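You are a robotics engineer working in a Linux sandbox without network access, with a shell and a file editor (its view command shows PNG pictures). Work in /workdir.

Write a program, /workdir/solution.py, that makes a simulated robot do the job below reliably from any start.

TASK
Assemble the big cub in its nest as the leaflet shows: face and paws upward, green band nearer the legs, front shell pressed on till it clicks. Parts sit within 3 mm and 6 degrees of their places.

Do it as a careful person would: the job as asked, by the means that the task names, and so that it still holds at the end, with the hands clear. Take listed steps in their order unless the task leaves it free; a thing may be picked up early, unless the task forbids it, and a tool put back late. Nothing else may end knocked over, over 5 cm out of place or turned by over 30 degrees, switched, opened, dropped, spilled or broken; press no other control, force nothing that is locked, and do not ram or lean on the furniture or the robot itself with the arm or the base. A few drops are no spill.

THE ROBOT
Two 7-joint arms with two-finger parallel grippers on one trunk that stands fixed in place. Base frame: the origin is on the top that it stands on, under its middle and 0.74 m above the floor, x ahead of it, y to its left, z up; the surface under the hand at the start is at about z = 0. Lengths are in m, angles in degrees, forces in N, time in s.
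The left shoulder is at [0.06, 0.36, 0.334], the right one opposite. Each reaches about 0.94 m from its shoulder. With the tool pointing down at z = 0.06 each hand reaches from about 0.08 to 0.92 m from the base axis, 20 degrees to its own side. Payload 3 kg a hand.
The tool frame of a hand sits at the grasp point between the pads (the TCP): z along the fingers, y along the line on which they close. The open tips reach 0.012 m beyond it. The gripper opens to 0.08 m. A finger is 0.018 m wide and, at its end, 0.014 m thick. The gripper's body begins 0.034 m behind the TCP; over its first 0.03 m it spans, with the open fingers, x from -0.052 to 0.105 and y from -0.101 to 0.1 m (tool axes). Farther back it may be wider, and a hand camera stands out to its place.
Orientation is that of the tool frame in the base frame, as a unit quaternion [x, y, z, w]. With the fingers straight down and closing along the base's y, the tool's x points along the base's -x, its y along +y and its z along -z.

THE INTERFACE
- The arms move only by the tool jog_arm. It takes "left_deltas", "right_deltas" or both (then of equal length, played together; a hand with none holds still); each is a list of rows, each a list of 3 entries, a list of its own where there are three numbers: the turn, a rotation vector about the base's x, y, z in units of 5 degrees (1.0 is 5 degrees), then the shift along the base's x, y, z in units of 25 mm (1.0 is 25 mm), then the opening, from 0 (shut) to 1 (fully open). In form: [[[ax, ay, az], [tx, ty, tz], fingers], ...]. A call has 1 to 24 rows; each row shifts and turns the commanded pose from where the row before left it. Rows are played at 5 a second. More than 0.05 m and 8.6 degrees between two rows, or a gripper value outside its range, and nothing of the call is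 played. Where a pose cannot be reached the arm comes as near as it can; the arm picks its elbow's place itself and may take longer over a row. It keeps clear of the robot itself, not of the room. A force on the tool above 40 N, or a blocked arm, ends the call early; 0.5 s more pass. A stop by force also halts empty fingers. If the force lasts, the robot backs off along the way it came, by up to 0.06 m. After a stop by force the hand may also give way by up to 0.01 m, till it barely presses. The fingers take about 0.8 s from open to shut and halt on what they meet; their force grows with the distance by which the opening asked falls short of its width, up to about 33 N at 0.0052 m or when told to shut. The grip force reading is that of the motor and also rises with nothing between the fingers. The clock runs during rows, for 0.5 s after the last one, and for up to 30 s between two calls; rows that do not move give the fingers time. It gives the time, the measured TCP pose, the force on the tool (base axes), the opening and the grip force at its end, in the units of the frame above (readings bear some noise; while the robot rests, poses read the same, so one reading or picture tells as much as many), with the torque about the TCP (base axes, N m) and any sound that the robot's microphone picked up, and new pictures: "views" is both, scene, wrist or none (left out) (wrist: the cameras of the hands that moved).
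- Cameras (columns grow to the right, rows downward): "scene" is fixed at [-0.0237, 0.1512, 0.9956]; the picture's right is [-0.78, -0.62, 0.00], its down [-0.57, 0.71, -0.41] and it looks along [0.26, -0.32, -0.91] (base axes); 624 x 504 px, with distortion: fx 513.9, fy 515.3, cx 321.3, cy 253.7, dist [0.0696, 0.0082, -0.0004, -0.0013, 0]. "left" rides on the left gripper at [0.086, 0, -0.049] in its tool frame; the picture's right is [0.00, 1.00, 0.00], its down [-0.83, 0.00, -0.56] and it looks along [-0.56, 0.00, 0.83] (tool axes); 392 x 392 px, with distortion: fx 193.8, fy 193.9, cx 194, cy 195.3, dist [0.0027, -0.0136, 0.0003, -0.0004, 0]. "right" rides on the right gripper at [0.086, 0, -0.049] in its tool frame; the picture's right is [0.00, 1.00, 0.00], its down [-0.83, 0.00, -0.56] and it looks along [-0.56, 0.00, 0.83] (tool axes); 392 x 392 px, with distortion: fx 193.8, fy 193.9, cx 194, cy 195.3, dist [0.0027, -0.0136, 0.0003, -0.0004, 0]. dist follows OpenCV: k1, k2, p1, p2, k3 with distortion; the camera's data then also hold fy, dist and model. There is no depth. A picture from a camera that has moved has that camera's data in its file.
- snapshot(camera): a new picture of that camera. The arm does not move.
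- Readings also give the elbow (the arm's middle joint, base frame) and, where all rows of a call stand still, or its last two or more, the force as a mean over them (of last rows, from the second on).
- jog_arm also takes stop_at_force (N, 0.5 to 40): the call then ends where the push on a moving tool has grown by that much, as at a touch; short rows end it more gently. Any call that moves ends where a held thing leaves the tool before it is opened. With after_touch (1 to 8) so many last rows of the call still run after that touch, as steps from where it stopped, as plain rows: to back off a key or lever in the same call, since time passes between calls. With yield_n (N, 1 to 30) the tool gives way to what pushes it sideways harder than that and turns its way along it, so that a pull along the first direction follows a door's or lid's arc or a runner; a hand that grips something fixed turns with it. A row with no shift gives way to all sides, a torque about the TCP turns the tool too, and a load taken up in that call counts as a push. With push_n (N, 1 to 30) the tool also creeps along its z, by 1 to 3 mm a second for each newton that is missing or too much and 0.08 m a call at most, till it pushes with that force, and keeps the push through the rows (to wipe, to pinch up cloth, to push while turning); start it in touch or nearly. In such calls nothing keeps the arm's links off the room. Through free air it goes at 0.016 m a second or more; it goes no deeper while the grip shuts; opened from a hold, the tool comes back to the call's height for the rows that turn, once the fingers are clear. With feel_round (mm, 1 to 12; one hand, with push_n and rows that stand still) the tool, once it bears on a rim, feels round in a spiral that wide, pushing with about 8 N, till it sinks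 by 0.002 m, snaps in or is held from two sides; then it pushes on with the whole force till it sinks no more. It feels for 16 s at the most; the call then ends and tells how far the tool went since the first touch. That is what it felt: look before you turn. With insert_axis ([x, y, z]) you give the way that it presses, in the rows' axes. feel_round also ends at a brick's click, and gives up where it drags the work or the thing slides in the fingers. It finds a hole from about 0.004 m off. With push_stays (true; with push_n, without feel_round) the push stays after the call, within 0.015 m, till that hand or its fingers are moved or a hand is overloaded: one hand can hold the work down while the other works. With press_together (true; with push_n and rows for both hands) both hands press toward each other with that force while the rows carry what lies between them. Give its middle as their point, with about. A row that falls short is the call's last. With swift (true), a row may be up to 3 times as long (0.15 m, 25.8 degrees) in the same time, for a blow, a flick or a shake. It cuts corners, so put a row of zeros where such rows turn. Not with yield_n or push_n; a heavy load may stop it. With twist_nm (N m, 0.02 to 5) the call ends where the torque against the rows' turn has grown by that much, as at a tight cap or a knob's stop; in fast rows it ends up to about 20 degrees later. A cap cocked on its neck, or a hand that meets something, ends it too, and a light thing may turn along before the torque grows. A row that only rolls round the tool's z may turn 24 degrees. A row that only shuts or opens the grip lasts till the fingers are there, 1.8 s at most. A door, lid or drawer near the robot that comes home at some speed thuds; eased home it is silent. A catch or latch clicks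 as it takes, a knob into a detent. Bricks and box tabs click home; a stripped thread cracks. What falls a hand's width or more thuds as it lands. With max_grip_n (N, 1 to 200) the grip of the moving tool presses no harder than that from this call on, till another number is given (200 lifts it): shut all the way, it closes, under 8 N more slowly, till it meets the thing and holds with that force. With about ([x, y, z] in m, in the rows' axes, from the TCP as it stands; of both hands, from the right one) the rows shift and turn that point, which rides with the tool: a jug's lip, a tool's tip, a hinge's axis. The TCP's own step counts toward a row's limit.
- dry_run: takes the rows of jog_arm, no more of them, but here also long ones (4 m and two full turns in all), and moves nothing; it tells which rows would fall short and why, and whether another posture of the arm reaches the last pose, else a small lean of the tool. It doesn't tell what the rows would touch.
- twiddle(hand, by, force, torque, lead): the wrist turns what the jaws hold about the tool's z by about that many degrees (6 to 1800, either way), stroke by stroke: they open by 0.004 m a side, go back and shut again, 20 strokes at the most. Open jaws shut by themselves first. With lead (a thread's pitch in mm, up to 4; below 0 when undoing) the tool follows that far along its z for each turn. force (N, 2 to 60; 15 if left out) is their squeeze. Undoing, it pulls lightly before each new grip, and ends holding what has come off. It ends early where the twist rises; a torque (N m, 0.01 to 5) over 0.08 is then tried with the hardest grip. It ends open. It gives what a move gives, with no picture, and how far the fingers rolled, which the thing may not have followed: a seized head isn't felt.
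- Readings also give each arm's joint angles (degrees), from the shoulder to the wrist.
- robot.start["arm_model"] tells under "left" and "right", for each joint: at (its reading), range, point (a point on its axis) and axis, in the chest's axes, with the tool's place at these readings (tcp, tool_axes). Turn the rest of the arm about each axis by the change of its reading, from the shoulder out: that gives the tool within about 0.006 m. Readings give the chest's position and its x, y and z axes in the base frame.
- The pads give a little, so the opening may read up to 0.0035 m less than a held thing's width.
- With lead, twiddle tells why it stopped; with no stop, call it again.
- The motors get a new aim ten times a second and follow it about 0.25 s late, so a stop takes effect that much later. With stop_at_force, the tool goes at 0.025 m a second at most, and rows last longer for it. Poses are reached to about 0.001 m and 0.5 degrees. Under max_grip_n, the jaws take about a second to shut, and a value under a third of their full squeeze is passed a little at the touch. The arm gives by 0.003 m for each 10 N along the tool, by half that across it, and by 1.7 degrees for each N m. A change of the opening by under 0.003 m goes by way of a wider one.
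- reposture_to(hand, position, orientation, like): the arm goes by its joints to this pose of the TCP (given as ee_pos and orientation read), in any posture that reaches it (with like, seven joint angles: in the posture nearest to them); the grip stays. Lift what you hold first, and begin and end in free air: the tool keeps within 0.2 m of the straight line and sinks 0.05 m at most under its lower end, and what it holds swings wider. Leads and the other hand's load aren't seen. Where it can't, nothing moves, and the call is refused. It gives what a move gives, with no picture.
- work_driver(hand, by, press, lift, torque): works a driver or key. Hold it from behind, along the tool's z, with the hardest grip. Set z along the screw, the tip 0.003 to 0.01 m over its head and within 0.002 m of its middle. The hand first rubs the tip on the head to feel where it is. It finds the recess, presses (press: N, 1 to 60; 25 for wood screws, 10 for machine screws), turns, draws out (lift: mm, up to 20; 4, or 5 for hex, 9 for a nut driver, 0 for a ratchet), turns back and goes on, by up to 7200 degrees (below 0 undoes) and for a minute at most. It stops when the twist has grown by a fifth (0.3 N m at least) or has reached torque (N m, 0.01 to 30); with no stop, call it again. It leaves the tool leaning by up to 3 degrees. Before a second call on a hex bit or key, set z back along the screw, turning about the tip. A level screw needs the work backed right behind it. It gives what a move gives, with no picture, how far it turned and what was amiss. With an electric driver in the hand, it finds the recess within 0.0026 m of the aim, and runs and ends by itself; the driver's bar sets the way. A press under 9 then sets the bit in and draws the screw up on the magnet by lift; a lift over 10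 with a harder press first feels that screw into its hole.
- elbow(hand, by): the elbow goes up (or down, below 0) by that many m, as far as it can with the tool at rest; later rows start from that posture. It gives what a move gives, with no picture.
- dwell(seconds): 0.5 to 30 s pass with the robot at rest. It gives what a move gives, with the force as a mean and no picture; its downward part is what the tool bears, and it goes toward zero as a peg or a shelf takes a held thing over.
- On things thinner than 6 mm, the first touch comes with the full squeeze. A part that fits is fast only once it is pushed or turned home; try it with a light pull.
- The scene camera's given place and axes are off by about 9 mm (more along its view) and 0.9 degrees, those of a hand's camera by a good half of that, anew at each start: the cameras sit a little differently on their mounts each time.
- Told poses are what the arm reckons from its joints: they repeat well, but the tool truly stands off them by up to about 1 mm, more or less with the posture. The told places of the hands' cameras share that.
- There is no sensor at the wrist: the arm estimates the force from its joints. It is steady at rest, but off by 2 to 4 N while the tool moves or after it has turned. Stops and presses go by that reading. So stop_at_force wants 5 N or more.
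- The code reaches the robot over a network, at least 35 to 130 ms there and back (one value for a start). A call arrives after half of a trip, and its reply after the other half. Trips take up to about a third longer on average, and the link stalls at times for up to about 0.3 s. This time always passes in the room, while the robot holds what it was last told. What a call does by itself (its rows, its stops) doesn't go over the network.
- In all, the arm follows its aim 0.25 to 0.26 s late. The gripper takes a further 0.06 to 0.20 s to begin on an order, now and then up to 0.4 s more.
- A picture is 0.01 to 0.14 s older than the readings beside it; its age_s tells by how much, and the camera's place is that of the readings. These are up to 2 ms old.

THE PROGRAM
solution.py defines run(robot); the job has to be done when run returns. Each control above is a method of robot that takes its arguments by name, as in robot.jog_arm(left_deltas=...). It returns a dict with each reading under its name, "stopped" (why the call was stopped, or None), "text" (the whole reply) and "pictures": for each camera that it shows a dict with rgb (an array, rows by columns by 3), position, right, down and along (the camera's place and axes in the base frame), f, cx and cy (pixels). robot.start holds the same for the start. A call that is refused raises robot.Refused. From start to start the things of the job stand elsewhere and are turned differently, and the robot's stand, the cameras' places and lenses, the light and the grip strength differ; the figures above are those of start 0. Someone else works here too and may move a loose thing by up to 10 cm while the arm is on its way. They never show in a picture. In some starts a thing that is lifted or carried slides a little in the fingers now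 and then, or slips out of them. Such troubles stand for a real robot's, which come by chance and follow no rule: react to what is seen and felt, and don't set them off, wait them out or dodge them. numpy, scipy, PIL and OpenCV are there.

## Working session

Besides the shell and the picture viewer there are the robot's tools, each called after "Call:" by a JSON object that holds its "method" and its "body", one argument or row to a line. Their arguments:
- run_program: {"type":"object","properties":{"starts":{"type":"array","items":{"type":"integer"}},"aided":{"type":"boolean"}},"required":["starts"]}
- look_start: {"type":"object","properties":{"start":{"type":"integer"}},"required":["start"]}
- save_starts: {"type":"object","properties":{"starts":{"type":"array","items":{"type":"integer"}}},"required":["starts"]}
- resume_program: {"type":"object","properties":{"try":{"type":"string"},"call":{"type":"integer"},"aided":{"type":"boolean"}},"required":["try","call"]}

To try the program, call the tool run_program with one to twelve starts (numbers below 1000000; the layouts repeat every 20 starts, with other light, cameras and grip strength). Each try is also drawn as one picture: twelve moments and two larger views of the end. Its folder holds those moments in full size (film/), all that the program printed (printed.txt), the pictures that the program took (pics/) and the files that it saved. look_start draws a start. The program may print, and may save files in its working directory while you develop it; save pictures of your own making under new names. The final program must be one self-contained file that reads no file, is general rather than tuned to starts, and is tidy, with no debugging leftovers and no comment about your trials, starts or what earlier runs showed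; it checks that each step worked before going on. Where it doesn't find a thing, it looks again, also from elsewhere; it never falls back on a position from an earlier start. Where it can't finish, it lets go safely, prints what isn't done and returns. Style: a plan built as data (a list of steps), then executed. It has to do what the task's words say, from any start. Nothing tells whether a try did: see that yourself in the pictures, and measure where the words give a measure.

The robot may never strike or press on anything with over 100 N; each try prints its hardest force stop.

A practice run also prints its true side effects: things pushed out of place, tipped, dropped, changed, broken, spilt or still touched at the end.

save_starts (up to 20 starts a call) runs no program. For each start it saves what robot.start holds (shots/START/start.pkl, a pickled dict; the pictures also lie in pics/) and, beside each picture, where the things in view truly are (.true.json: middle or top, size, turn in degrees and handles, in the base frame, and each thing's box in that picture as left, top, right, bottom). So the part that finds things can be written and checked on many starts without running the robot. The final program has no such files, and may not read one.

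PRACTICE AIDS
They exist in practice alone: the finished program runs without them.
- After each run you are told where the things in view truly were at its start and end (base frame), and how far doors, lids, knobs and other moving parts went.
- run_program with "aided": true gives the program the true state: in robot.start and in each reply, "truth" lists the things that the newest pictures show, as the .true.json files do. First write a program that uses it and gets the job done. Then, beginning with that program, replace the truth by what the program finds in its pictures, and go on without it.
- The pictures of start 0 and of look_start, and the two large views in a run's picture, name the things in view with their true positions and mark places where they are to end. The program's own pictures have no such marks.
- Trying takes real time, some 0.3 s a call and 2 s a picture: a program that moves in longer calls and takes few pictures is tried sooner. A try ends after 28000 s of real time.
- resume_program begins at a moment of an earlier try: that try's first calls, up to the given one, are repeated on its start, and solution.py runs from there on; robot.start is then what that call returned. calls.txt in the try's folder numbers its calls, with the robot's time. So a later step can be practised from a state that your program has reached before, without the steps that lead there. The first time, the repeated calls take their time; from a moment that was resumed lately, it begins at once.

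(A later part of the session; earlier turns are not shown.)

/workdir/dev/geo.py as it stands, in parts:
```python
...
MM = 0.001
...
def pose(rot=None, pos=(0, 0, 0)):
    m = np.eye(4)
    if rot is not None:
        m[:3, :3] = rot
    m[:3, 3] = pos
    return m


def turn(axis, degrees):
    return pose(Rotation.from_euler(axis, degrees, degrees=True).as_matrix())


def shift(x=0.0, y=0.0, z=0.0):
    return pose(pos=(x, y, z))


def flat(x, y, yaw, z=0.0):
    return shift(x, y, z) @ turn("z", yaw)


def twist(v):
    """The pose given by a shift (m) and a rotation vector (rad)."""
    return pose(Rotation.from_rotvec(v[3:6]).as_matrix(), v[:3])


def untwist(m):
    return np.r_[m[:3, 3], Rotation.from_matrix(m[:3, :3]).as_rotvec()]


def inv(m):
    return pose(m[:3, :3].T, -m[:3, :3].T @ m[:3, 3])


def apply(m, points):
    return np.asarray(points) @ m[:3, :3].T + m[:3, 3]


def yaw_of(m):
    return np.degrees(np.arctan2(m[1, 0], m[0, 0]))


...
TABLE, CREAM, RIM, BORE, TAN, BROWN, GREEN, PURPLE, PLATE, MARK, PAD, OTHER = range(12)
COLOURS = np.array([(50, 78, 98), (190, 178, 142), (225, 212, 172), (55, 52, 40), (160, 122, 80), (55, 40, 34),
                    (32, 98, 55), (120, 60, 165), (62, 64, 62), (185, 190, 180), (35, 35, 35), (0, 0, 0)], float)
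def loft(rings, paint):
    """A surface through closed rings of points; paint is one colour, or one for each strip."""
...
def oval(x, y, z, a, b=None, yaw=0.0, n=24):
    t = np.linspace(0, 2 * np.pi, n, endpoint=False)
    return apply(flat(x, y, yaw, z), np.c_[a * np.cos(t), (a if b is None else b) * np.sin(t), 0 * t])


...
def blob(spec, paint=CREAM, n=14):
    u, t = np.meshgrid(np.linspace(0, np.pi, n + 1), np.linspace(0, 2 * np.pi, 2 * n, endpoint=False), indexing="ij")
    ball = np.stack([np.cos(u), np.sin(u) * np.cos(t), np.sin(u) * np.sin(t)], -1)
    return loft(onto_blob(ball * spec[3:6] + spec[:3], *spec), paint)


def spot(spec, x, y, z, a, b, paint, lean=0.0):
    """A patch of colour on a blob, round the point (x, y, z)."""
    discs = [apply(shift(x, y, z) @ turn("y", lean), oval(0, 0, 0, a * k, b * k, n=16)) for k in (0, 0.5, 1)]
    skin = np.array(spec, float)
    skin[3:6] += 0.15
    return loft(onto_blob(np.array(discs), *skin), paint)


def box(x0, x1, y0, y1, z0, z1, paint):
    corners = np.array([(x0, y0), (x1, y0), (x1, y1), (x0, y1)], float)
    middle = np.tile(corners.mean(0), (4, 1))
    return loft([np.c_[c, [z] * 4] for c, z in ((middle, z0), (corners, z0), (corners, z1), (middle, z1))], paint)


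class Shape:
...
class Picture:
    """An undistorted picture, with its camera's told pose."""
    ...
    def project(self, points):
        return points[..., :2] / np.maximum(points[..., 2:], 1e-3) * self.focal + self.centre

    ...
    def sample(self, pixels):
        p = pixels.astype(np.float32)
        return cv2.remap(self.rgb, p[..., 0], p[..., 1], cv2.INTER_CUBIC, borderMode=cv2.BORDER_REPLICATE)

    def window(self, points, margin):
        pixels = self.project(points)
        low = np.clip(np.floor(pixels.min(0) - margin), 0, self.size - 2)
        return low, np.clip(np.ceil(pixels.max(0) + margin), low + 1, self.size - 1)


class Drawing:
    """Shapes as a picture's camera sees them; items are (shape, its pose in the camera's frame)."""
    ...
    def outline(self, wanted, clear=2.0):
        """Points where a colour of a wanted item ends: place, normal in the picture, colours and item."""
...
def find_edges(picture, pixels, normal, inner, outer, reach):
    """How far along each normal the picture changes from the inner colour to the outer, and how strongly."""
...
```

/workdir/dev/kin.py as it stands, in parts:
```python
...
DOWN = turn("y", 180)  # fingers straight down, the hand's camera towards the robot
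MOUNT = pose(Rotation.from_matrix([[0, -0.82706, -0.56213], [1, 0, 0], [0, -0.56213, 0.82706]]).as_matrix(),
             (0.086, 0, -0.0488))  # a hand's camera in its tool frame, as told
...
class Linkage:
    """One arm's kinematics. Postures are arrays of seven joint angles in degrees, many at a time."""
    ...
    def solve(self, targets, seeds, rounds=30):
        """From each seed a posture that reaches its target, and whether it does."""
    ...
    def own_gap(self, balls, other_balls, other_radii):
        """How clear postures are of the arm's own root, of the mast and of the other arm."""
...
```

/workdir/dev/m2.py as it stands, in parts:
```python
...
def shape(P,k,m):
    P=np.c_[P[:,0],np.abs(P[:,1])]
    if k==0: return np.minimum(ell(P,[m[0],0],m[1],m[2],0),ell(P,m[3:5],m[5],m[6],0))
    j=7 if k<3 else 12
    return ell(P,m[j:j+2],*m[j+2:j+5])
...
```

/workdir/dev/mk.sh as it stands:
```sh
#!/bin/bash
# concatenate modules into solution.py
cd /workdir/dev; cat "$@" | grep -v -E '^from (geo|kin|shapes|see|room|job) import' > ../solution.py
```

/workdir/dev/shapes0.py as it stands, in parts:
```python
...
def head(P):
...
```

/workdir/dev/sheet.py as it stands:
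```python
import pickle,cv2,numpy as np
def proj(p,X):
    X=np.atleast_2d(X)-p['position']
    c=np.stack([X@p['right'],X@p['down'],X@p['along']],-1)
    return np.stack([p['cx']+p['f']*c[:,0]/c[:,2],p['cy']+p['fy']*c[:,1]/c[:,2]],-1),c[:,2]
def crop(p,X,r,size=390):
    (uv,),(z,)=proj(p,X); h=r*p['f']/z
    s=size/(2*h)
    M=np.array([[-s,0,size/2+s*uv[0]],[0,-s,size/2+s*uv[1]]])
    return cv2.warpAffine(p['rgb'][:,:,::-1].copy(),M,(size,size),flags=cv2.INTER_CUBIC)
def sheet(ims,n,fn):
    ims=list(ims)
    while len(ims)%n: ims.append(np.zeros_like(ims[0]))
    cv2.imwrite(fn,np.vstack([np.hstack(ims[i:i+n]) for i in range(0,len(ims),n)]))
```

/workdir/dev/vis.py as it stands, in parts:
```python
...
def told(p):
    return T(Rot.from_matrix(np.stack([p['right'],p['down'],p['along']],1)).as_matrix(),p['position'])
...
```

View /workdir/v/nest.png

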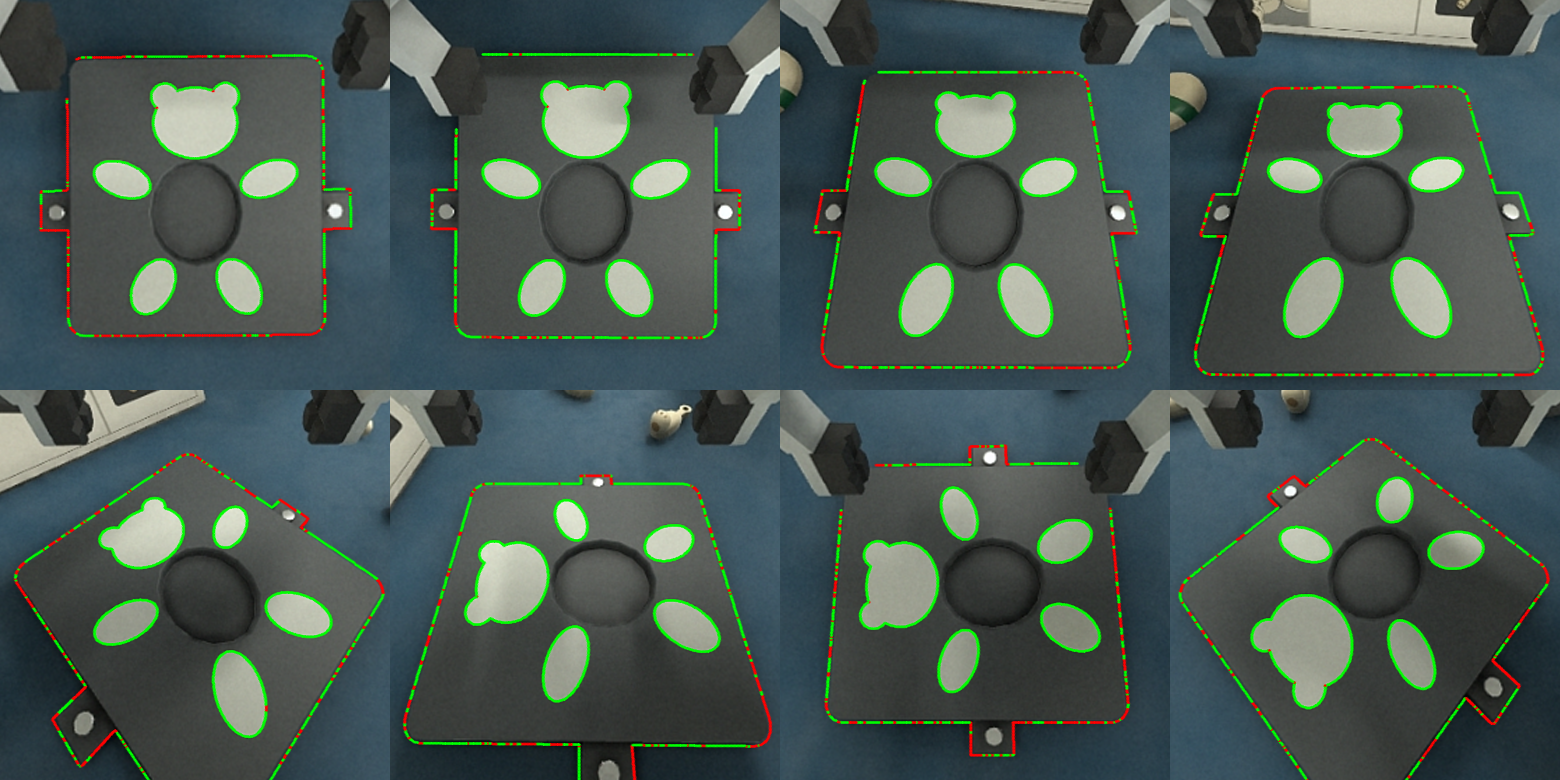

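```bash
cd /workdir/dev; python3 - <<'E'
import pickle,sys,time,json
from fitshape import *
L=pickle.load(open('../runs/003_start6/log.pkl','rb')); H=np.load('H6.npy')
V=[Picture(p) for p in L if p['tag']=='nest']
X=flat(0.2409,0.03062,-0.208)
ims=[]
for q in [V[i] for i in (1,2,3,5,6,7,8,11)]:
    g=np.mgrid[-38:38:457j,-38:38:457j]
    P=np.stack([g[1],-g[0],18.3+0*g[0]],-1)*MM
    im=q.sample(q.project(apply(inv(q.told@H)@X,P)))
    im=np.clip((im-25)*3.5,0,255).astype(np.uint8)[:,:,::-1].copy()
    cv2.ellipse(im,(228*8,228*8),(31*48,27*48),0,0,360,(0,0,255),1,cv2.LINE_AA,3)
    cv2.drawMarker(im,(228,228),(0,0,255))
    ims.append(im)
sheet(ims,4,'../v/pocket.png')
E
```

```text
(no output)
```

View /workdir/v/pocket.png

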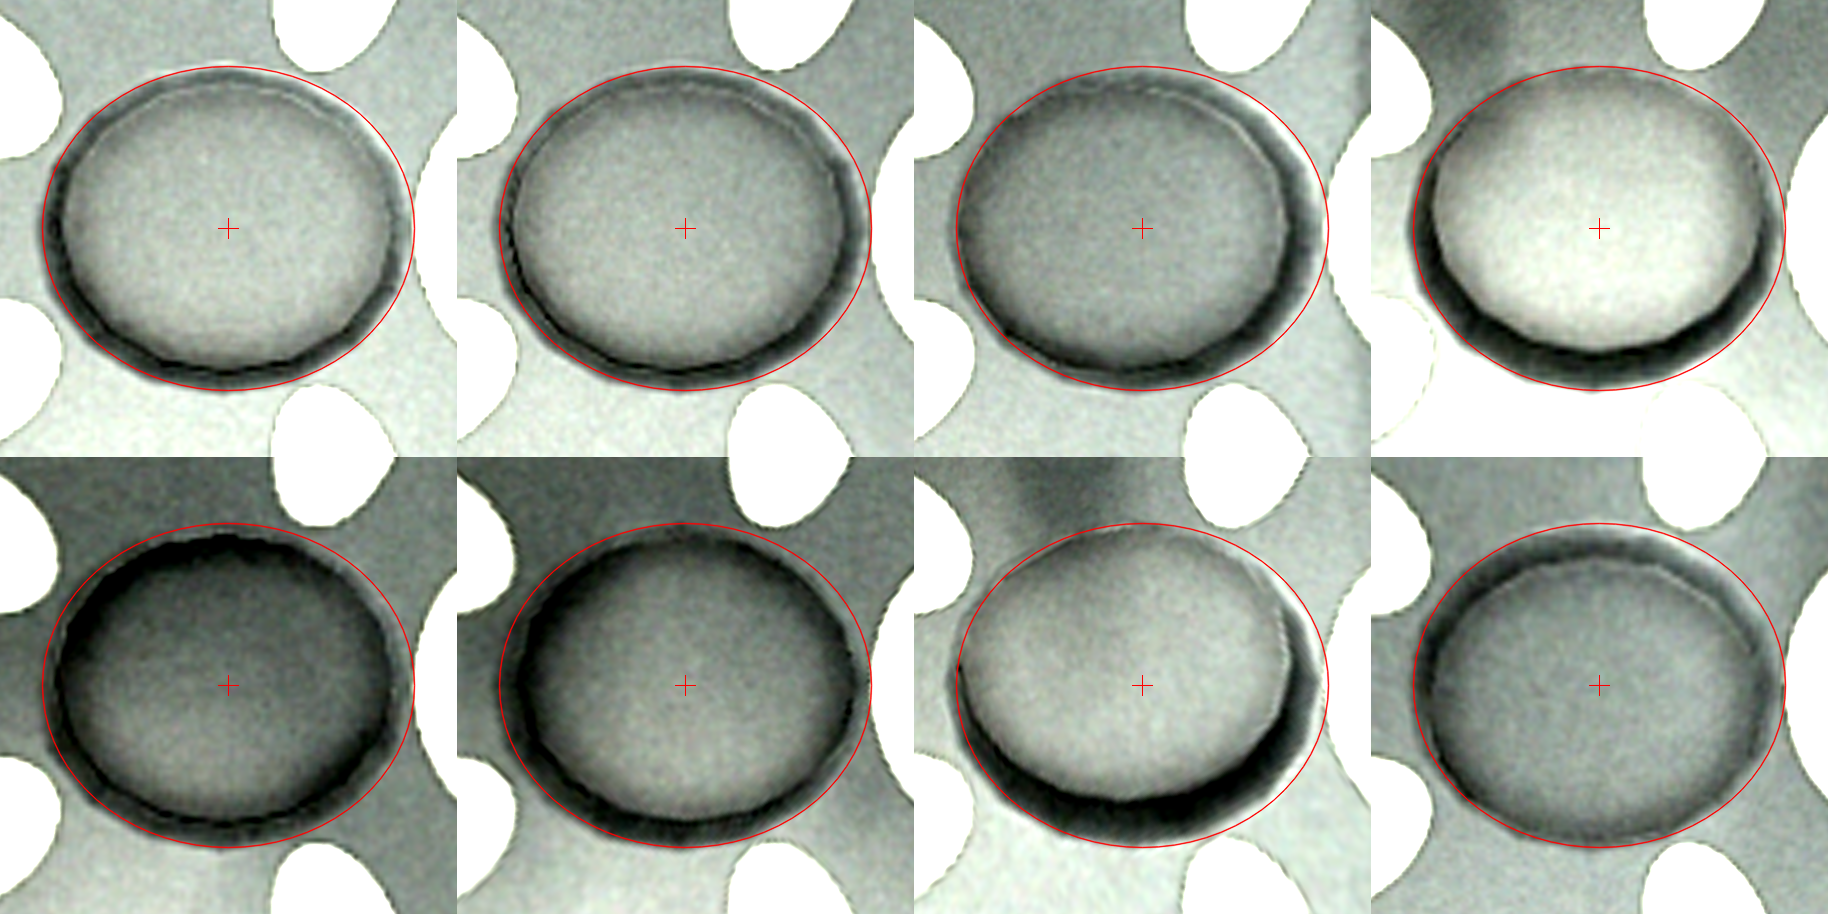

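```bash
cd /workdir/dev; cat > shapes.py <<'E'
from geo import *


# ---------------------------------------------------------------- the cub's parts and its nest
# A part's frame lies on what it rests on. That of a limb or the head is under its eyelet, x towards its body;
# those of the shells and the nest are in their middle, x towards the head.

NEST_TOP = 18.3
POCKET_FLOOR = 9.2
SHELL_FLOOR, SHELL_RIM, POST_TOP = 13.8, 21.4, 27.0
POSTS = {"head": (19, 0, 0), "left arm": (9, 13.5, 70), "right arm": (9, -13.5, -70),
         "left leg": (-15.6, 9.5, 150), "right leg": (-15.6, -9.5, -150)}  # x, y and the way the part points


def eyelet(height):
    low, high = height - 3.5, height + 3.5
    rings = [oval(0, 0, z, r) for r, z in ((2.9, low), (5.45, low), (5.45, high), (2.9, high), (2.9, low))]
    return [loft(rings, [CREAM, CREAM, CREAM, BORE]), box(4, 18, -3.35, 3.35, low, high, CREAM)]


def arm_shape():
    body = np.array([30.2, 0, 8.6, 17.8, 8.4, 8.8, 2.6, 2.85])
    return Shape(eyelet(9.1) + [blob(body), spot(body, 39.7, 0, 16, 3.75, 3.35, TAN)])


def leg_shape():
    body = np.array([29.75, 0, 8.9, 17.3, 9.85, 9.1, 2.7, 2.95])
    foot = np.array([40.6, 0, 16.7, 7.6, 8.9, 10.1, 2.35, 2.5])
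    toes = [spot(foot, 42.2, y, z, a, b, TAN) for y, z, a, b in ((0, 26, 1.65, 1.45), (4.1, 25, 1.4, 1.2),
                                                                 (-4.1, 25, 1.4, 1.2))]
    return Shape(eyelet(8.9) + [blob(body), blob(foot), spot(foot, 48, 0, 15, 6, 6, TAN, 90)] + toes)


def head_shape():
    pieces = eyelet(9.2) + [blob(np.array([33.15, 0, 14.4, 20.15, 23.6, 16.6, 2.18, 2.21]), n=18),
                            blob(np.array([28, 0, 28, 6.5, 8.5, 5]), n=8),
                            blob(np.array([29.8, 0, 34.5, 1.9, 2.75, 1.5]), BROWN, 6)]
    for side in (-1, 1):
        ear = np.array([49.45, 17.8 * side, 15.3, 7.4, 7.45, 4.5])
        pieces += [blob(ear, n=10), spot(ear, 53.1, 20.3 * side, 20.3, 4.35, 4.45, TAN),
                   blob(np.array([38.1, 9.15 * side, 29.6, 2.1, 2.1, 1.2]), BROWN, 6)]
    points, faces, paint = blob(np.array([6.6, 0, 0, 4.4, 4.95, 3.7]), PURPLE, 6)
    pieces += [(apply(shift(49, 0, 27.8) @ turn("y", 37.5) @ turn("z", 72 * k), points), faces, paint)
               for k in range(5)]
    return Shape(pieces + [blob(np.array([49, 0, 27.8, 3, 3, 2]), PURPLE, 4)])


def front_shape():
    a, b = 28.85, 24.85
    band = np.arccos(np.array([14.03, 1.9]) / a)
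    cuts = -a * np.cos(np.r_[np.linspace(0, band[0], 10), np.linspace(*band, 4)[1:-1], np.linspace(band[1], np.pi, 18)])
    rings = []
    for x in cuts:
        y = b * np.sqrt(max(1 - (x / a) ** 2, 0)) * np.cos(np.linspace(0, np.pi, 25))
        z = 4.5 + 12.75 * np.maximum(1 - np.hypot(x / a, y / b) ** 2.45, 0) ** (1 / 2.6)
        rings.append(np.c_[np.full(27, x), np.r_[y, y[-1], y[0]], np.r_[z, 0, 0]])
    paint = np.full((len(cuts) - 1, 27), CREAM)
    paint[9:12, :25] = paint[9:12, 26] = GREEN
    return Shape([loft(rings, paint)])


def back_shape():
    a, b = 28.7, 24.75
    pieces = [loft([oval(0, 0, z, a * k, b * k, n=48) for k, z in (
        (0, 0), (0.8, 0), (0.9, 3.5), (1, 8.3), (1, SHELL_FLOOR), (0, SHELL_FLOOR))], CREAM)]
    for first, last in ((12, 54), (76, 134), (158, 202), (226, 284), (306, 348)):
        t = np.radians(np.linspace(first, last, 10))
        rings = np.stack([np.c_[(a - inset) * np.cos(t), (b - inset) * np.sin(t), z + 0 * t] for inset, z in (
            (0, SHELL_FLOOR), (0, SHELL_RIM), (2.1, SHELL_RIM), (2.1, SHELL_FLOOR))], 1)
        ends = [np.tile(rings[k].mean(0), (1, 4, 1)) for k in (0, -1)]
        paint = np.full((11, 4), CREAM)
        paint[1:-1, 1] = RIM
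        pieces.append(loft(np.concatenate([ends[0], rings, ends[1]]), paint))
    return Shape(pieces + [loft([oval(x, y, z, r, n=12) for r, z in (
        (2.4, SHELL_FLOOR), (2.4, POST_TOP - 2), (1.4, POST_TOP), (0, POST_TOP))], CREAM) for x, y, _ in POSTS.values()])


MARKS = [(53, 0, 20.8, 24.75, 0)] + [(x, y * side, a, b, yaw * side) for x, y, a, b, yaw in (
    (19.75, 43.25, 17.3, 9.9, 70), (-43.4, 25.3, 17.3, 11.35, 150), (68.4, 17.85, 7.9, 7.9, 0)) for side in (1, -1)]


def nest_shape():
    corners = [oval(x, y, 0, 8, n=48)[12 * k:12 * k + 12] for k, (x, y) in enumerate(
        ((84, 67), (-64, 67), (-64, -67), (84, -67)))]
    foot = np.concatenate(corners)
    pocket = [oval(0, 0, z, a, b, n=48) for z, a, b in ((NEST_TOP, 31, 27), (POCKET_FLOOR, 28, 24), (POCKET_FLOOR, 0, 0))]
    return Shape([loft([foot, foot + (0, 0, NEST_TOP)] + pocket, PLATE)]
                 + [box(-13, 13, 75 * side, 98 * side, 0, 7, OTHER) for side in (1, -1)]
                 + [loft([oval(x, y, NEST_TOP + 0.1, a * k, b * k, yaw, n=48) for k in (0, 1)], MARK)
                    for x, y, a, b, yaw in MARKS])


def finger_shape(opening):
    """Generous outlines of the fingers and the palm in the tool frame, for what they may hide."""
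    gap = opening / MM / 2
    return Shape([box(-11, 11, side * (gap - 1), side * (gap + 17), -13, 14, OTHER) for side in (1, -1)]
                 + [box(-13, 13, side * (gap + 2), side * (gap + 32), -45, -5, OTHER) for side in (1, -1)]
                 + [box(-35, 35, -60, 60, -60, -34, OTHER)])


SHAPES = {"arm": arm_shape(), "leg": leg_shape(), "head": head_shape(), "front shell": front_shape(),
          "back shell": back_shape(), "nest": nest_shape()}
E
cat > see0.py <<'E'
from shapes import *
from kin import MOUNT
def carried(m):
    """The matrix that carries a twist from the frame m into the frame that m is given in."""
    out = np.zeros((6, 6))
    out[:3, :3] = out[3:, 3:] = m[:3, :3]
    out[:3, 3:] = np.cross(m[:3, 3], m[:3, :3].T).T
    return out
def compare(pic,eye,shape,place,others,reach):
    to=inv(eye); m=to@place
    items=[(shape,m)]+[(s,to@p) for s,p in others]
    o=Drawing(pic,items,pic.window(apply(m,shape.points),8),3).outline([0],1.5)
    keep=~((o['outer']==BORE)|(o['inner']==BORE)&(o['outer']!=CREAM)) | ((o['outer']==BORE)&(o['inner']==CREAM))
    keep&=~((o['inner']==PLATE)&(o['outer']==TABLE))
    o={k:v[keep] for k,v in o.items()}
    pix=pic.project(o['place']); off,st=find_edges(pic,pix,o['normal'],o['inner'],o['outer'],reach)
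    X=o['place']; n=o['normal']*pic.focal; G=np.c_[n,-(n*X[:,:2]).sum(1)/X[:,2]]/X[:,2:]
    sgn=np.sign(COLOURS[o['inner']].sum(1)-COLOURS[o['outer']].sum(1))
    J=np.c_[G,np.cross(X,G),sgn]; e=off-0.12*sgn
    w=np.clip(st/15,0,1)/(1+(e/(0.2*reach))**2)/0.3**2/4
    A=J.T@(J*w[:,None]); g=J.T@(w*e)
    S=np.diag([0.15e-3]*3+[0.0007]*3+[0.08])**2
    K=np.linalg.inv(np.eye(7)+A@S)
    return (K@A)[:6,:6],(K@g)[:6],m,(pix,e,st)
def fit(views,shape,guess,sig,reaches=(6,5,4,3,2,2,1.5)):
    X=guess; P=np.diag(1/np.array(sig,float)**2)
    for reach in reaches:
        A=P.copy(); g=-P@untwist(inv(guess)@X); info=[]
        for pic,eye,others in views:
            a,b,m,i=compare(pic,eye,shape,X,others,reach); C=carried(m); A+=C.T@a@C; g+=C.T@b; info.append(i)
        X=X@twist(np.linalg.solve(A,g))
    return X,np.sqrt(np.diag(np.linalg.inv(A))),info
def fmt(X): return f"{(X[:3,3]*1000).round(2)} {Rotation.from_matrix(X[:3,:3]).as_euler('ZYX',degrees=True).round(2)}"
E
sed -i 's/(geo|kin|shapes|see|room|job)/(geo|kin|shapes|see0|see|room|job|hands|find)/' mk.sh
cat > bot1.py <<'E'
import pickle
H6=np.array([[9.99969054e-01,-5.60978355e-03,5.51563453e-03,2.31159214e-03],[5.60935511e-03,9.99984263e-01,9.31442710e-05,4.29987177e-03],[-5.51607025e-03,-6.22022358e-05,9.99984784e-01,-1.32078432e-03],[0,0,0,1]])
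np.set_printoptions(suppress=True,linewidth=170)
class B:
    def __init__(s,robot):
        s.r=robot; s.last=dict(robot.start); st=robot.start if 'arm_model' in robot.start else pickle.load(open('/workdir/shots/6/start.pkl','rb'))
        st=pickle.load(open('/workdir/shots/6/start.pkl','rb'))
        s.K={h:Linkage(st,h) for h in('left','right')}; s.aim={h:s.tool(h) for h in s.K}; s.op={h:s.last[h+'_opening'] for h in s.K}; s.log=[]; s.rng=np.random.default_rng(0)
    def tool(s,h='left'): return pose(Rotation.from_quat(s.last[h+'_orientation']).as_matrix(),s.last[h+'_ee_pos'])
    def q(s,h='left'): return np.array(s.last[h+'_joint angles'])
    def rep(s,q,h='left',M=None):
        M=s.K[h].tool(q)[0] if M is None else M
        o=s.r.reposture_to(hand=h,position=M[:3,3].tolist(),orientation=Rotation.from_matrix(M[:3,:3]).as_quat().tolist(),like=list(map(float,q))); s.last.update(o); s.aim[h]=M
        if o['stopped']: print('STOP',o['stopped'])
    def go(s,M,h='left',low=None):
        K=s.K[h]; oth='right' if h=='left' else 'left'; ob=s.K[oth].body(s.q(oth))[1][0]
        seeds=s.rng.uniform([-60,-60,-40,90,-20,10,-209],[130,60,40,174,20,90,119],(200,7))*([1]*7 if h=='left' else [-1,1,-1,1,-1,1,1])
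        q,ok=K.solve(M,seeds,40); q=q[ok]
        if low is not None:
            q2,ok=K.solve(low,q,30); q,q2=q[ok],q2[ok]
        else: q2=q
        g=K.own_gap(K.body(q2)[1],ob,s.K[oth].radii)
        c=np.abs(q[:,2])+np.abs(q[:,4])+0.02*np.abs(q-s.q(h)).sum(1)+1000*np.maximum(0.05-g,0)+2*np.maximum(12-np.minimum(q-K.limits[:,0],K.limits[:,1]-q),0).sum(1)
        qb=q[c.argmin()]; qa=s.q(h); n=int(np.ceil((np.abs(qb-qa)/([30]*6+[120])).max()))
        za,zb=s.tool(h)[2,3],M[2,3]
        for i in range(1,n):
            qi=qa+(qb-qa)*i/n; T=K.tool(qi)[0]; T=flat(T[0,3],T[1,3],yaw_of(T@DOWN),max(za,zb))@DOWN
            s.rep(K.solve(T,qi)[0][0],h)
        s.rep(qb,h,M)
    def jog(s,M=None,op=None,h='left',step=0.02,rest=0,**k):
        a=s.aim[h]; M=a if M is None else M
        if op is not None: s.op[h]=op
        d=M[:3,3]-a[:3,3]; w=Rotation.from_matrix(M[:3,:3]@a[:3,:3].T).as_rotvec(degrees=True)
        n=int(max(1,np.ceil(np.linalg.norm(d)/step),np.ceil(np.linalg.norm(w)/7)))
        f=float(min(1,s.op[h]/0.08))
        o=s.r.jog_arm(**{h+'_deltas':[[(w/n/5).tolist(),(d/n/0.025).tolist(),f]]*n+[[[0,0,0],[0,0,0],f]]*rest},views='none',**k); s.last.update(o); s.aim[h]=M
        if o['stopped']: print('STOP',o['stopped']); s.aim[h]=s.tool(h)
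        return o
    def say(s,tag,h='left'):
        l=s.last; print(tag,'t',l['time'],fmt(s.tool(h)@DOWN),'err',((s.tool(h)-s.aim[h])[:3,3]*1000).round(1),'F',l[h+'_ft_force'],'M',l[h+'_moment'],'op',l[h+'_opening'],l[h+'_finger_force'],[x for x in l['text'].split('\n') if 'sound' in x or 'click' in x])
    def snap(s,tag,h='left'):
        o=s.r.snapshot(camera=h); s.last.update(o); p=dict(o['pictures'][h]); p.update(tag=tag,opening=s.last['left_opening'],tool=s.tool(),truth=o.get('truth'),joints=s.q()); s.log.append(p)
        pickle.dump(s.log,open('log.pkl','wb'))
        return Picture(p)
    def view(s,tag,others=()):
        p=s.snap(tag); return (p,p.told@H6,[(finger_shape(s.last['left_opening']),p.told@inv(MOUNT))]+list(others))
E
cat > e7.py <<'E'
NEST=flat(0.2409,0.03062,-0.208)@shift(-0.001)
def run(robot):
    b=B(robot)
    for h,s in(('right',-1),('left',1)):
        M=flat(0.33,0.36*s,0,0.55 if h=='right' else 0.3)@DOWN; q,ok=b.K[h].solve(M,[0,-40,0,130,0,90,0]); b.rep(q[0],h,M)
    b.jog(op=0.0)
    for tag,x,y,z in(('table',0,0.115,0),('top',-0.02,0.055,0.0183),('pocket',0,0,0.009),('top',0.06,-0.05,0.0183),('table',0.04,-0.1,0)):
        b.go(NEST@shift(x,y,0.06)@DOWN); b.jog(NEST@shift(x,y,z+0.018)@DOWN,rest=3); b.say(tag+' above')
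        for dz in (0.014,0.012,0.011,0.010,0.009,0.008):
            b.jog(NEST@shift(x,y,z+dz)@DOWN,rest=3); b.say(tag)
        b.jog(NEST@shift(x,y,0.06)@DOWN)
    b.jog(op=0.08)
    X=flat(0.2194,0.19717,-14.72); G=shift(-0.003,0,0.0235)@DOWN
    b.go(X@shift(z=0.05)@G,low=X@G); b.jog(op=0.064,rest=2); b.snap('back hover')
    b.jog(X@G,rest=2); b.say('at back'); b.snap('back at')
    b.jog(op=0,max_grip_n=20); b.say('shut'); b.jog(rest=3); b.say('shut'); b.snap('back shut')
    b.jog(X@shift(z=0.035)@G,rest=3); b.say('lifted'); v=b.view('back lifted')
    T=v[0].told@inv(MOUNT); Xh,sd,_=fit([v],SHAPES['back shell'],T@inv(G),[0.003,0.003,0.002,0.03,0.05,0.05]); print('in hand',fmt(DOWN@inv(T)@Xh),sd.round(4))
    goal=NEST@shift(z=0.0092)
    G=inv(Xh)@T
    b.go(goal@shift(z=0.025)@G); b.jog(rest=2); b.say('over'); b.snap('back over')
    for dz in (0.012,0.008,0.005,0.003,0.002,0.001,0,-0.001,-0.002):
        b.jog(goal@shift(z=dz)@G,rest=2); b.say(f'down {dz}')
        if b.last['left_ft_force'][2]>6: break
    b.snap('back down')
    b.jog(op=0.06,rest=2); b.say('open'); b.snap('back open')
    b.jog(goal@shift(z=0.04)@G,op=0.06); b.jog(op=0.08,rest=2); v=[b.view('back placed',[(SHAPES['nest'],NEST)])]
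    for yaw in (-80,-160):
        b.go(goal@turn('z',yaw)@shift(0.01,0,0.06)@DOWN); b.jog(rest=2); v.append(b.view('back placed',[(SHAPES['nest'],NEST)]))
    Xp,sd,_=fit(v,SHAPES['back shell'],goal,[0.003,0.003,0.003,0.03,0.03,0.05]); print('placed',fmt(inv(NEST)@Xp),sd.round(4))
E
./mk.sh geo.py kin.py shapes.py see0.py bot1.py e7.py; cd ..; python3 -c "import solution"
```

```text
(no output)
```

Call:
{"method": "run_program", "body": {
  "starts": [6],
  "aided": true
}}

```text
start 6: the program crashed; ended at 8 s after 6 calls; force stops 0; side effects: none; picture: runs/008_start6/film.png
truly, at the start (base frame, m): back shell middle [0.22, 0.196, 0.014], turned -104.0 degrees; big cub arm middle [0.265, -0.2, 0.009], turned 63.0 degrees; big cub arm middle [0.093, 0.162, 0.009], turned -34.0 degrees; big cub leg middle [0.167, -0.136, 0.014], turned -47.0 degrees; big cub leg middle [0.422, -0.199, 0.014], turned 76.0 degrees; big cub head middle [0.351, 0.338, 0.018], turned -83.0 degrees; front shell middle [0.332, 0.187, 0.009], turned -105.0 degrees; big cub leaflet middle [0.512, 0.069, 0.133], turned -98.0 degrees
truly, at the end (base frame, m): back shell middle [0.22, 0.196, 0.014], turned -104.0 degrees; big cub arm middle [0.265, -0.2, 0.009], turned 63.0 degrees; big cub arm middle [0.093, 0.162, 0.009], turned -34.0 degrees; big cub leg middle [0.167, -0.136, 0.014], turned -47.0 degrees; big cub leg middle [0.422, -0.199, 0.014], turned 76.0 degrees; big cub head middle [0.351, 0.338, 0.018], turned -83.0 degrees; front shell middle [0.332, 0.187, 0.009], turned -105.0 degrees; big cub leaflet middle [0.512, 0.069, 0.133], turned -98.0 degrees
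Traceback (most recent call last):
  File "solution.py", line 559, in run
    b.go(NEST@shift(x,y,0.06)@DOWN); b.jog(NEST@shift(x,y,z+0.018)@DOWN,rest=3); b.say(tag+' above')
    ~~~~^^^^^^^^^^^^^^^^^^^^^^^^^^^
  File "solution.py", line 534, in go
    s.rep(qb,h,M)
    ~~~~~^^^^^^^^
  File "solution.py", line 518, in rep
    o=s.r.reposture_to(hand=h,position=M[:3,3].tolist(),orientation=Rotation.from_matrix(M[:3,:3]).as_quat().tolist(),like=list(map(float,q))); s.last.update(o); s.aim[h]=M
Refused: it found no way there; nothing moved
```

```bash
cd /workdir; cat runs/008_start6/calls.txt; cat runs/008_start6/printed.txt | head
```

```text
1 2.3 s reposture_to
2 4.2 s reposture_to
3 5.7 s jog_arm
4 6.8 s reposture_to
5 7.9 s reposture_to
Traceback (most recent call last):
  File "solution.py", line 559, in run
    b.go(NEST@shift(x,y,0.06)@DOWN); b.jog(NEST@shift(x,y,z+0.018)@DOWN,rest=3); b.say(tag+' above')
    ~~~~^^^^^^^^^^^^^^^^^^^^^^^^^^^
  File "solution.py", line 534, in go
    s.rep(qb,h,M)
```

```bash
cd /workdir/dev; cat > e8.py <<'E'
NEST=flat(0.2409,0.03062,-0.208)@shift(-0.001)
def run(robot):
    b=B(robot); K=b.K['left']
    for h,s in(('right',-1),('left',1)):
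        M=flat(0.33,0.36*s,0,0.55 if h=='right' else 0.3)@DOWN; q,ok=b.K[h].solve(M,[0,-40,0,130,0,90,0]); b.rep(q[0],h,M)
    ob=b.K['right'].body(b.q('right'))[1][0]
    def tryit(x,y,z,yaw=0):
        M=flat(x,y,yaw,z)@DOWN; q,ok=K.solve(M,b.q()); g=K.own_gap(K.body(q)[1],ob,b.K['right'].radii); t=b.last['time']; q0=b.q()
        try: b.rep(q[0],'left',M); r='ok '+str((b.q()-q[0]).round(1))+' dq %.0f dt %.1f'%(np.abs(q0-q[0]).max(),b.last['time']-t)
        except robot.Refused as e: r=str(e)
        print(x,y,z,yaw,ok,q[0].round(),g.round(3),r)
    tryit(0.3,0.1,0.25)
    for z in (0.15,0.12,0.1,0.08,0.07,0.06,0.05,0.04): tryit(0.3,0.09,z)
    for z in (0.08,0.07,0.06,0.05,0.04): tryit(0.3,-0.08,z); tryit(0.34,-0.08,z)
    tryit(0.3,0.0,0.25); tryit(0.24,0.145,0.25)
    for z in (0.2,0.15,0.12,0.1,0.08,0.07,0.06): tryit(0.24,0.145,z)
    tryit(0.24,0.145,0.3); tryit(0.24,0.145,0.06)
    for y in (0.18,0.21,0.24,0.27,0.3): tryit(0.24,y,0.1)
    for x in (0.21,0.18,0.15,0.12): tryit(x,0.15,0.1)
E
./mk.sh geo.py kin.py shapes.py see0.py bot1.py e8.py
```

```text
(no output)
```

Call:
{"method": "run_program", "body": {
  "starts": [6],
  "aided": true
}}

```text
start 6: the program ran to its end; ended at 50 s after 41 calls; force stops 0; side effects: none; picture: runs/009_start6/film.png
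truly, at the start (base frame, m): back shell middle [0.22, 0.196, 0.014], turned -104.0 degrees; big cub arm middle [0.265, -0.2, 0.009], turned 63.0 degrees; big cub arm middle [0.093, 0.162, 0.009], turned -34.0 degrees; big cub leg middle [0.167, -0.136, 0.014], turned -47.0 degrees; big cub leg middle [0.422, -0.199, 0.014], turned 76.0 degrees; big cub head middle [0.351, 0.338, 0.018], turned -83.0 degrees; front shell middle [0.332, 0.187, 0.009], turned -105.0 degrees; big cub leaflet middle [0.512, 0.069, 0.133], turned -98.0 degrees
truly, at the end (base frame, m): back shell middle [0.22, 0.196, 0.014], turned -104.0 degrees; big cub arm middle [0.265, -0.2, 0.009], turned 63.0 degrees; big cub arm middle [0.093, 0.162, 0.009], turned -34.0 degrees; big cub leg middle [0.167, -0.136, 0.014], turned -47.0 degrees; big cub leg middle [0.422, -0.199, 0.014], turned 76.0 degrees; big cub head middle [0.351, 0.338, 0.018], turned -83.0 degrees; front shell middle [0.332, 0.187, 0.009], turned -105.0 degrees; big cub leaflet middle [0.512, 0.069, 0.133], turned -98.0 degrees
 -0.1  0.1 -0.1 -0.2] dq 5 dt 0.9
0.3 0.0 0.25 0 [ True] [ 16. -17.  40. 146.  15.  48.  45.] [0.142] ok [ 0.8  0.  -0.7  0.  -0.4  0.   0.4] dq 47 dt 2.1
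0.24 0.145 0.25 0 [ True] [ 25. -50.  29. 170.  26.  59.  30.] [0.096] ok [ 0.3 -0.3 -0.3  0.3  0.1 -0.1 -0.3] dq 33 dt 1.7
0.24 0.145 0.2 0 [ True] [  4. -57.  58. 171.  53.  62.  13.] [0.027] ok [-0.1 -0.3  0.2  0.   0.4  0.3 -0.4] dq 29 dt 1.6
0.24 0.145 0.15 0 [ True] [ -6. -60.  76. 171.  71.  63.   4.] [-0.02] ok [ 0.  -0.3  0.   0.1  0.3  0.1 -0.4] dq 18 dt 1.2
0.24 0.145 0.12 0 [ True] [-10. -56.  84. 171.  78.  58.   1.] [-0.032] ok [ 0.2  2.  -0.7  0.2 -0.9 -1.9  0. ] dq 8 dt 1.0
0.24 0.145 0.1 0 [ True] [-14. -52.  89. 170.  82.  53.  -1.] [-0.033] ok [ 0.1  3.5 -0.8  0.2 -1.5 -3.4  0.1] dq 6 dt 0.9
0.24 0.145 0.08 0 [ True] [-19. -46.  96. 169.  85.  46.  -3.] [-0.028] ok [-0.3  2.9 -0.3  0.2 -1.2 -2.8 -0.2] dq 7 dt 1.0
0.24 0.145 0.07 0 [ True] [-22. -43.  99. 168.  86.  43.  -5.] [-0.024] ok [-0.7  2.4 -0.  -0.  -0.9 -2.2 -0.3] dq 4 dt 0.9
0.24 0.145 0.06 0 [ True] [-26. -41. 103. 167.  88.  40.  -6.] [-0.017] ok [-0.7  1.7  0.2  0.1 -0.4 -1.6 -0.4] dq 4 dt 0.8
0.24 0.145 0.3 0 [ True] [ -0. -69.  45. 162.  42.  82.  12.] [0.093] ok [-1.2 -1.2  0.7 -0.2  0.9  1.3 -1.1] dq 58 dt 2.4
0.24 0.145 0.06 0 [ True] [-21. -60. 103. 167.  95.  58.  -6.] [-0.015] ok [-1.   3.3 -0.2  0.  -0.9 -3.  -0.8] dq 57 dt 2.4
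0.24 0.18 0.1 0 [False] [-16. -74.  94. 171.  90.  74.  -7.] [-0.042] ok [  4.1  89.7 -25.8 -16.7  51.7 -98.7 -82.8] dq 19 dt 2.8
0.24 0.21 0.1 0 [ True] [-23.  13.  73. 158. 145. -22. -97.] [0.068] ok [-0.6 -0.2  0.8  0.2 -0.2  0.   0.3] dq 10 dt 1.0
0.24 0.24 0.1 0 [ True] [ -35.   11.   80.  160.  148.  -21. -105.] [0.045] ok [-0.7 -0.   1.   0.1 -0.3 -0.1  0.4] dq 12 dt 1.2
0.24 0.27 0.1 0 [ True] [ -50.   10.   88.  163.  150.  -19. -114.] [0.026] ok [-2.2  1.2  3.5  0.8 -3.7 -0.4  4.7] dq 14 dt 1.2
0.24 0.3 0.1 0 [ True] [ -67.   11.   99.  166.  146.  -19. -116.] [0.012] it found no way there; nothing moved
0.21 0.15 0.1 0 [ True] [ -1.  16.  66. 153. 143. -24. -82.] [0.069] ok [-0.5  0.2 -0.  -0.2  0.8 -0.2 -1. ] dq 52 dt 2.2
0.18 0.15 0.1 0 [ True] [  2.  13.  68. 156. 147. -23. -79.] [0.045] ok [-0.8  0.1  0.7  0.1  0.  -0.  -0. ] dq 4 dt 0.9
0.15 0.15 0.1 0 [ True] [  5.  11.  71. 158. 150. -21. -76.] [0.027] ok [-0.6  0.   0.7  0.  -0.1  0.  -0. ] dq 4 dt 0.9
0.12 0.15 0.1 0 [ True] [  9.   9.  74. 159. 153. -20. -71.] [0.021] ok [-0.6 -0.   0.8  0.1  0.   0.1 -0. ] dq 5 dt 0.9
```

```bash
cd /workdir; head -24 runs/009_start6/printed.txt; python3 - <<'E'
import pickle
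s=pickle.load(open('shots/6/start.pkl','rb'))
for h in('left','right'):
    print(s['arm_model'][h])
E
```

```text
0.3 0.1 0.25 0 [ True] [ 17. -32.  32. 159.  22.  51.  31.] [0.152] ok [ 0.8  0.4 -0.6 -0.1 -1.1  0.   1.1] dq 32 dt 1.7
0.3 0.09 0.15 0 [ True] [ 12. -13.  40. 163.  18.  29.  36.] [0.124] ok [ 0.8 -0.1 -0.9  0.1 -0.6  0.1  0.7] dq 22 dt 1.3
0.3 0.09 0.12 0 [ True] [  9.  -6.  42. 163.  11.  21.  41.] [0.121] ok [ 0.1 -0.1 -0.2 -0.  -0.4  0.1  0.6] dq 7 dt 1.0
0.3 0.09 0.1 0 [ True] [  6.  -0.  43. 163.   0.  17.  48.] [0.122] ok [ 0.5 -0.1 -0.4  0.  -0.3  0.2  0.5] dq 10 dt 1.0
0.3 0.09 0.08 0 [ True] [  6.   6.  39. 162. -16.  14.  60.] [0.133] ok [ 1.4 -0.1 -1.3 -0.  -0.   0.1  0.3] dq 16 dt 1.1
0.3 0.09 0.07 0 [ True] [  9.   9.  33. 161. -23.  12.  65.] [0.144] ok [ 0.5 -0.1 -0.5 -0.  -0.1  0.1  0.3] dq 7 dt 1.0
0.3 0.09 0.06 0 [ True] [ 13.  11.  29. 161. -29.  11.  69.] [0.145] ok [ 0.4 -0.  -0.4 -0.   0.   0.1  0.3] dq 6 dt 0.9
0.3 0.09 0.05 0 [ True] [ 16.  13.  24. 160. -34.  10.  73.] [0.145] ok [ 0.4 -0.  -0.3 -0.  -0.   0.1  0.2] dq 5 dt 0.8
0.3 0.09 0.04 0 [ True] [ 20.  16.  19. 159. -38.   8.  76.] [0.145] ok [ 0.3 -0.1 -0.1 -0.   0.1  0.1  0.1] dq 4 dt 1.0
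0.3 -0.08 0.08 0 [ True] [ 27.  23.  32. 136. -27.  27.  81.] [0.143] ok [ 2.5 -0.6 -2.2  0.2  1.8 -0.4 -1.3] dq 23 dt 1.5
0.34 -0.08 0.08 0 [ True] [ 27.  25.  28. 132. -25.  28.  75.] [0.181] ok [ 0.2 -0.  -0.2 -0.   0.1 -0.1 -0.3] dq 4 dt 0.9
0.3 -0.08 0.07 0 [ True] [ 30.  24.  28. 135. -27.  25.  80.] [0.142] ok [ 0.5 -0.2 -0.5  0.2 -0.2 -0.3  0. ] dq 5 dt 0.9
0.34 -0.08 0.07 0 [ True] [ 28.  26.  27. 131. -26.  27.  76.] [0.18] ok [ 0.2 -0.2 -0.2  0.1  0.2 -0.1 -0.2] dq 4 dt 0.9
0.3 -0.08 0.06 0 [ True] [ 32.  26.  26. 135. -28.  24.  81.] [0.142] ok [ 0.4 -0.3 -0.5  0.2 -0.1 -0.2  0.1] dq 5 dt 0.8
0.34 -0.08 0.06 0 [ True] [ 29.  28.  25. 131. -27.  26.  77.] [0.18] ok [ 0.2 -0.2 -0.2  0.1  0.2 -0.  -0.3] dq 5 dt 0.9
0.3 -0.08 0.05 0 [ True] [ 33.  27.  24. 135. -28.  23.  82.] [0.142] ok [ 0.5 -0.3 -0.5  0.2 -0.2 -0.3  0.1] dq 6 dt 0.9
0.34 -0.08 0.05 0 [ True] [ 31.  29.  24. 131. -28.  25.  77.] [0.18] ok [ 0.2 -0.1 -0.2  0.1  0.1 -0.1 -0.2] dq 5 dt 0.8
0.3 -0.08 0.04 0 [ True] [ 35.  28.  23. 134. -29.  22.  82.] [0.142] ok [ 0.5 -0.3 -0.4  0.2  0.  -0.2  0. ] dq 6 dt 0.9
0.34 -0.08 0.04 0 [ True] [ 32.  30.  22. 130. -28.  24.  78.] [0.18] ok [ 0.3 -0.  -0.2 -0.1  0.1 -0.1 -0.2] dq 5 dt 0.9
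0.3 0.0 0.25 0 [ True] [ 16. -17.  40. 146.  15.  48.  45.] [0.142] ok [ 0.8  0.  -0.7  0.  -0.4  0.   0.4] dq 47 dt 2.1
0.24 0.145 0.25 0 [ True] [ 25. -50.  29. 170.  26.  59.  30.] [0.096] ok [ 0.3 -0.3 -0.3  0.3  0.1 -0.1 -0.3] dq 33 dt 1.7
0.24 0.145 0.2 0 [ True] [  4. -57.  58. 171.  53.  62.  13.] [0.027] ok [-0.1 -0.3  0.2  0.   0.4  0.3 -0.4] dq 29 dt 1.6
0.24 0.145 0.15 0 [ True] [ -6. -60.  76. 171.  71.  63.   4.] [-0.02] ok [ 0.  -0.3  0.   0.1  0.3  0.1 -0.4] dq 18 dt 1.2
0.24 0.145 0.12 0 [ True] [-10. -56.  84. 171.  78.  58.   1.] [-0.032] ok [ 0.2  2.  -0.7  0.2 -0.9 -1.9  0. ] dq 8 dt 1.0
{'at': [-8.84, -13.1, 0.91, 141.55, 0.27, 51.57, -8.1], 'range': [[-164.0, 164.0], [-99.0, 99.0], [-164.0, 164.0], [6.0, 174.0], [-164.0, 164.0], [-33.0, 179.0], [-209.0, 119.0]], 'point': [[0.06, 0.36, 0.0], [0.06, 0.36, 0.0], [-0.0108, 0.349, 0.3078], [0.0688, 0.36, 0.3265], [0.4174, 0.4094, 0.1523], [0.4174, 0.4094, 0.1523], [0.5044, 0.4218, 0.0453]], 'axis': [[0.0, 0.0, -1.0], [-0.1536, 0.9881, 0.0], [0.224, 0.0348, -0.974], [-0.1383, 0.9904, 0.0036], [-0.7753, -0.1105, 0.6218], [-0.1412, 0.99, -0.0001], [0.0003, 0.0001, 1.0]], 'slides': [False, False, False, False, False, False, False], 'tcp': [0.5044, 0.4218, -0.0547], 'tool_axes': [[-1.0, -0.0004, 0.0003], [-0.0004, 1.0, -0.0001], [-0.0003, -0.0001, -1.0]]}
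{'at': [28.34, 4.96, 4.9, 115.45, -0.51, 59.54, 33.45], 'range': [[-164.0, 164.0], [-99.0, 99.0], [-164.0, 164.0], [6.0, 174.0], [-164.0, 164.0], [-33.0, 179.0], [-209.0, 119.0]], 'point': [[0.06, -0.36, 0.0], [0.06, -0.36, 0.0], [0.084, -0.347, 0.3149], [0.1528, -0.302, 0.3078], [0.4643, -0.0968, 0.1847], [0.4643, -0.0968, 0.1847], [0.5378, -0.0482, 0.0778]], 'axis': [[0.0, 0.0, 1.0], [-0.4747, 0.8801, 0.0], [0.0761, 0.041, 0.9963], [-0.5479, 0.8365, 0.0074], [0.7195, 0.4758, -0.5059], [-0.5517, 0.834, -0.0003], [0.0012, 0.0004, -1.0]], 'slides': [False, False, False, False, False, False, False], 'tcp': [0.5379, -0.0482, -0.0222], 'tool_axes': [[-1.0, -0.0006, -0.0012], [-0.0006, 1.0, 0.0004], [0.0012, 0.0004, -1.0]]}
```

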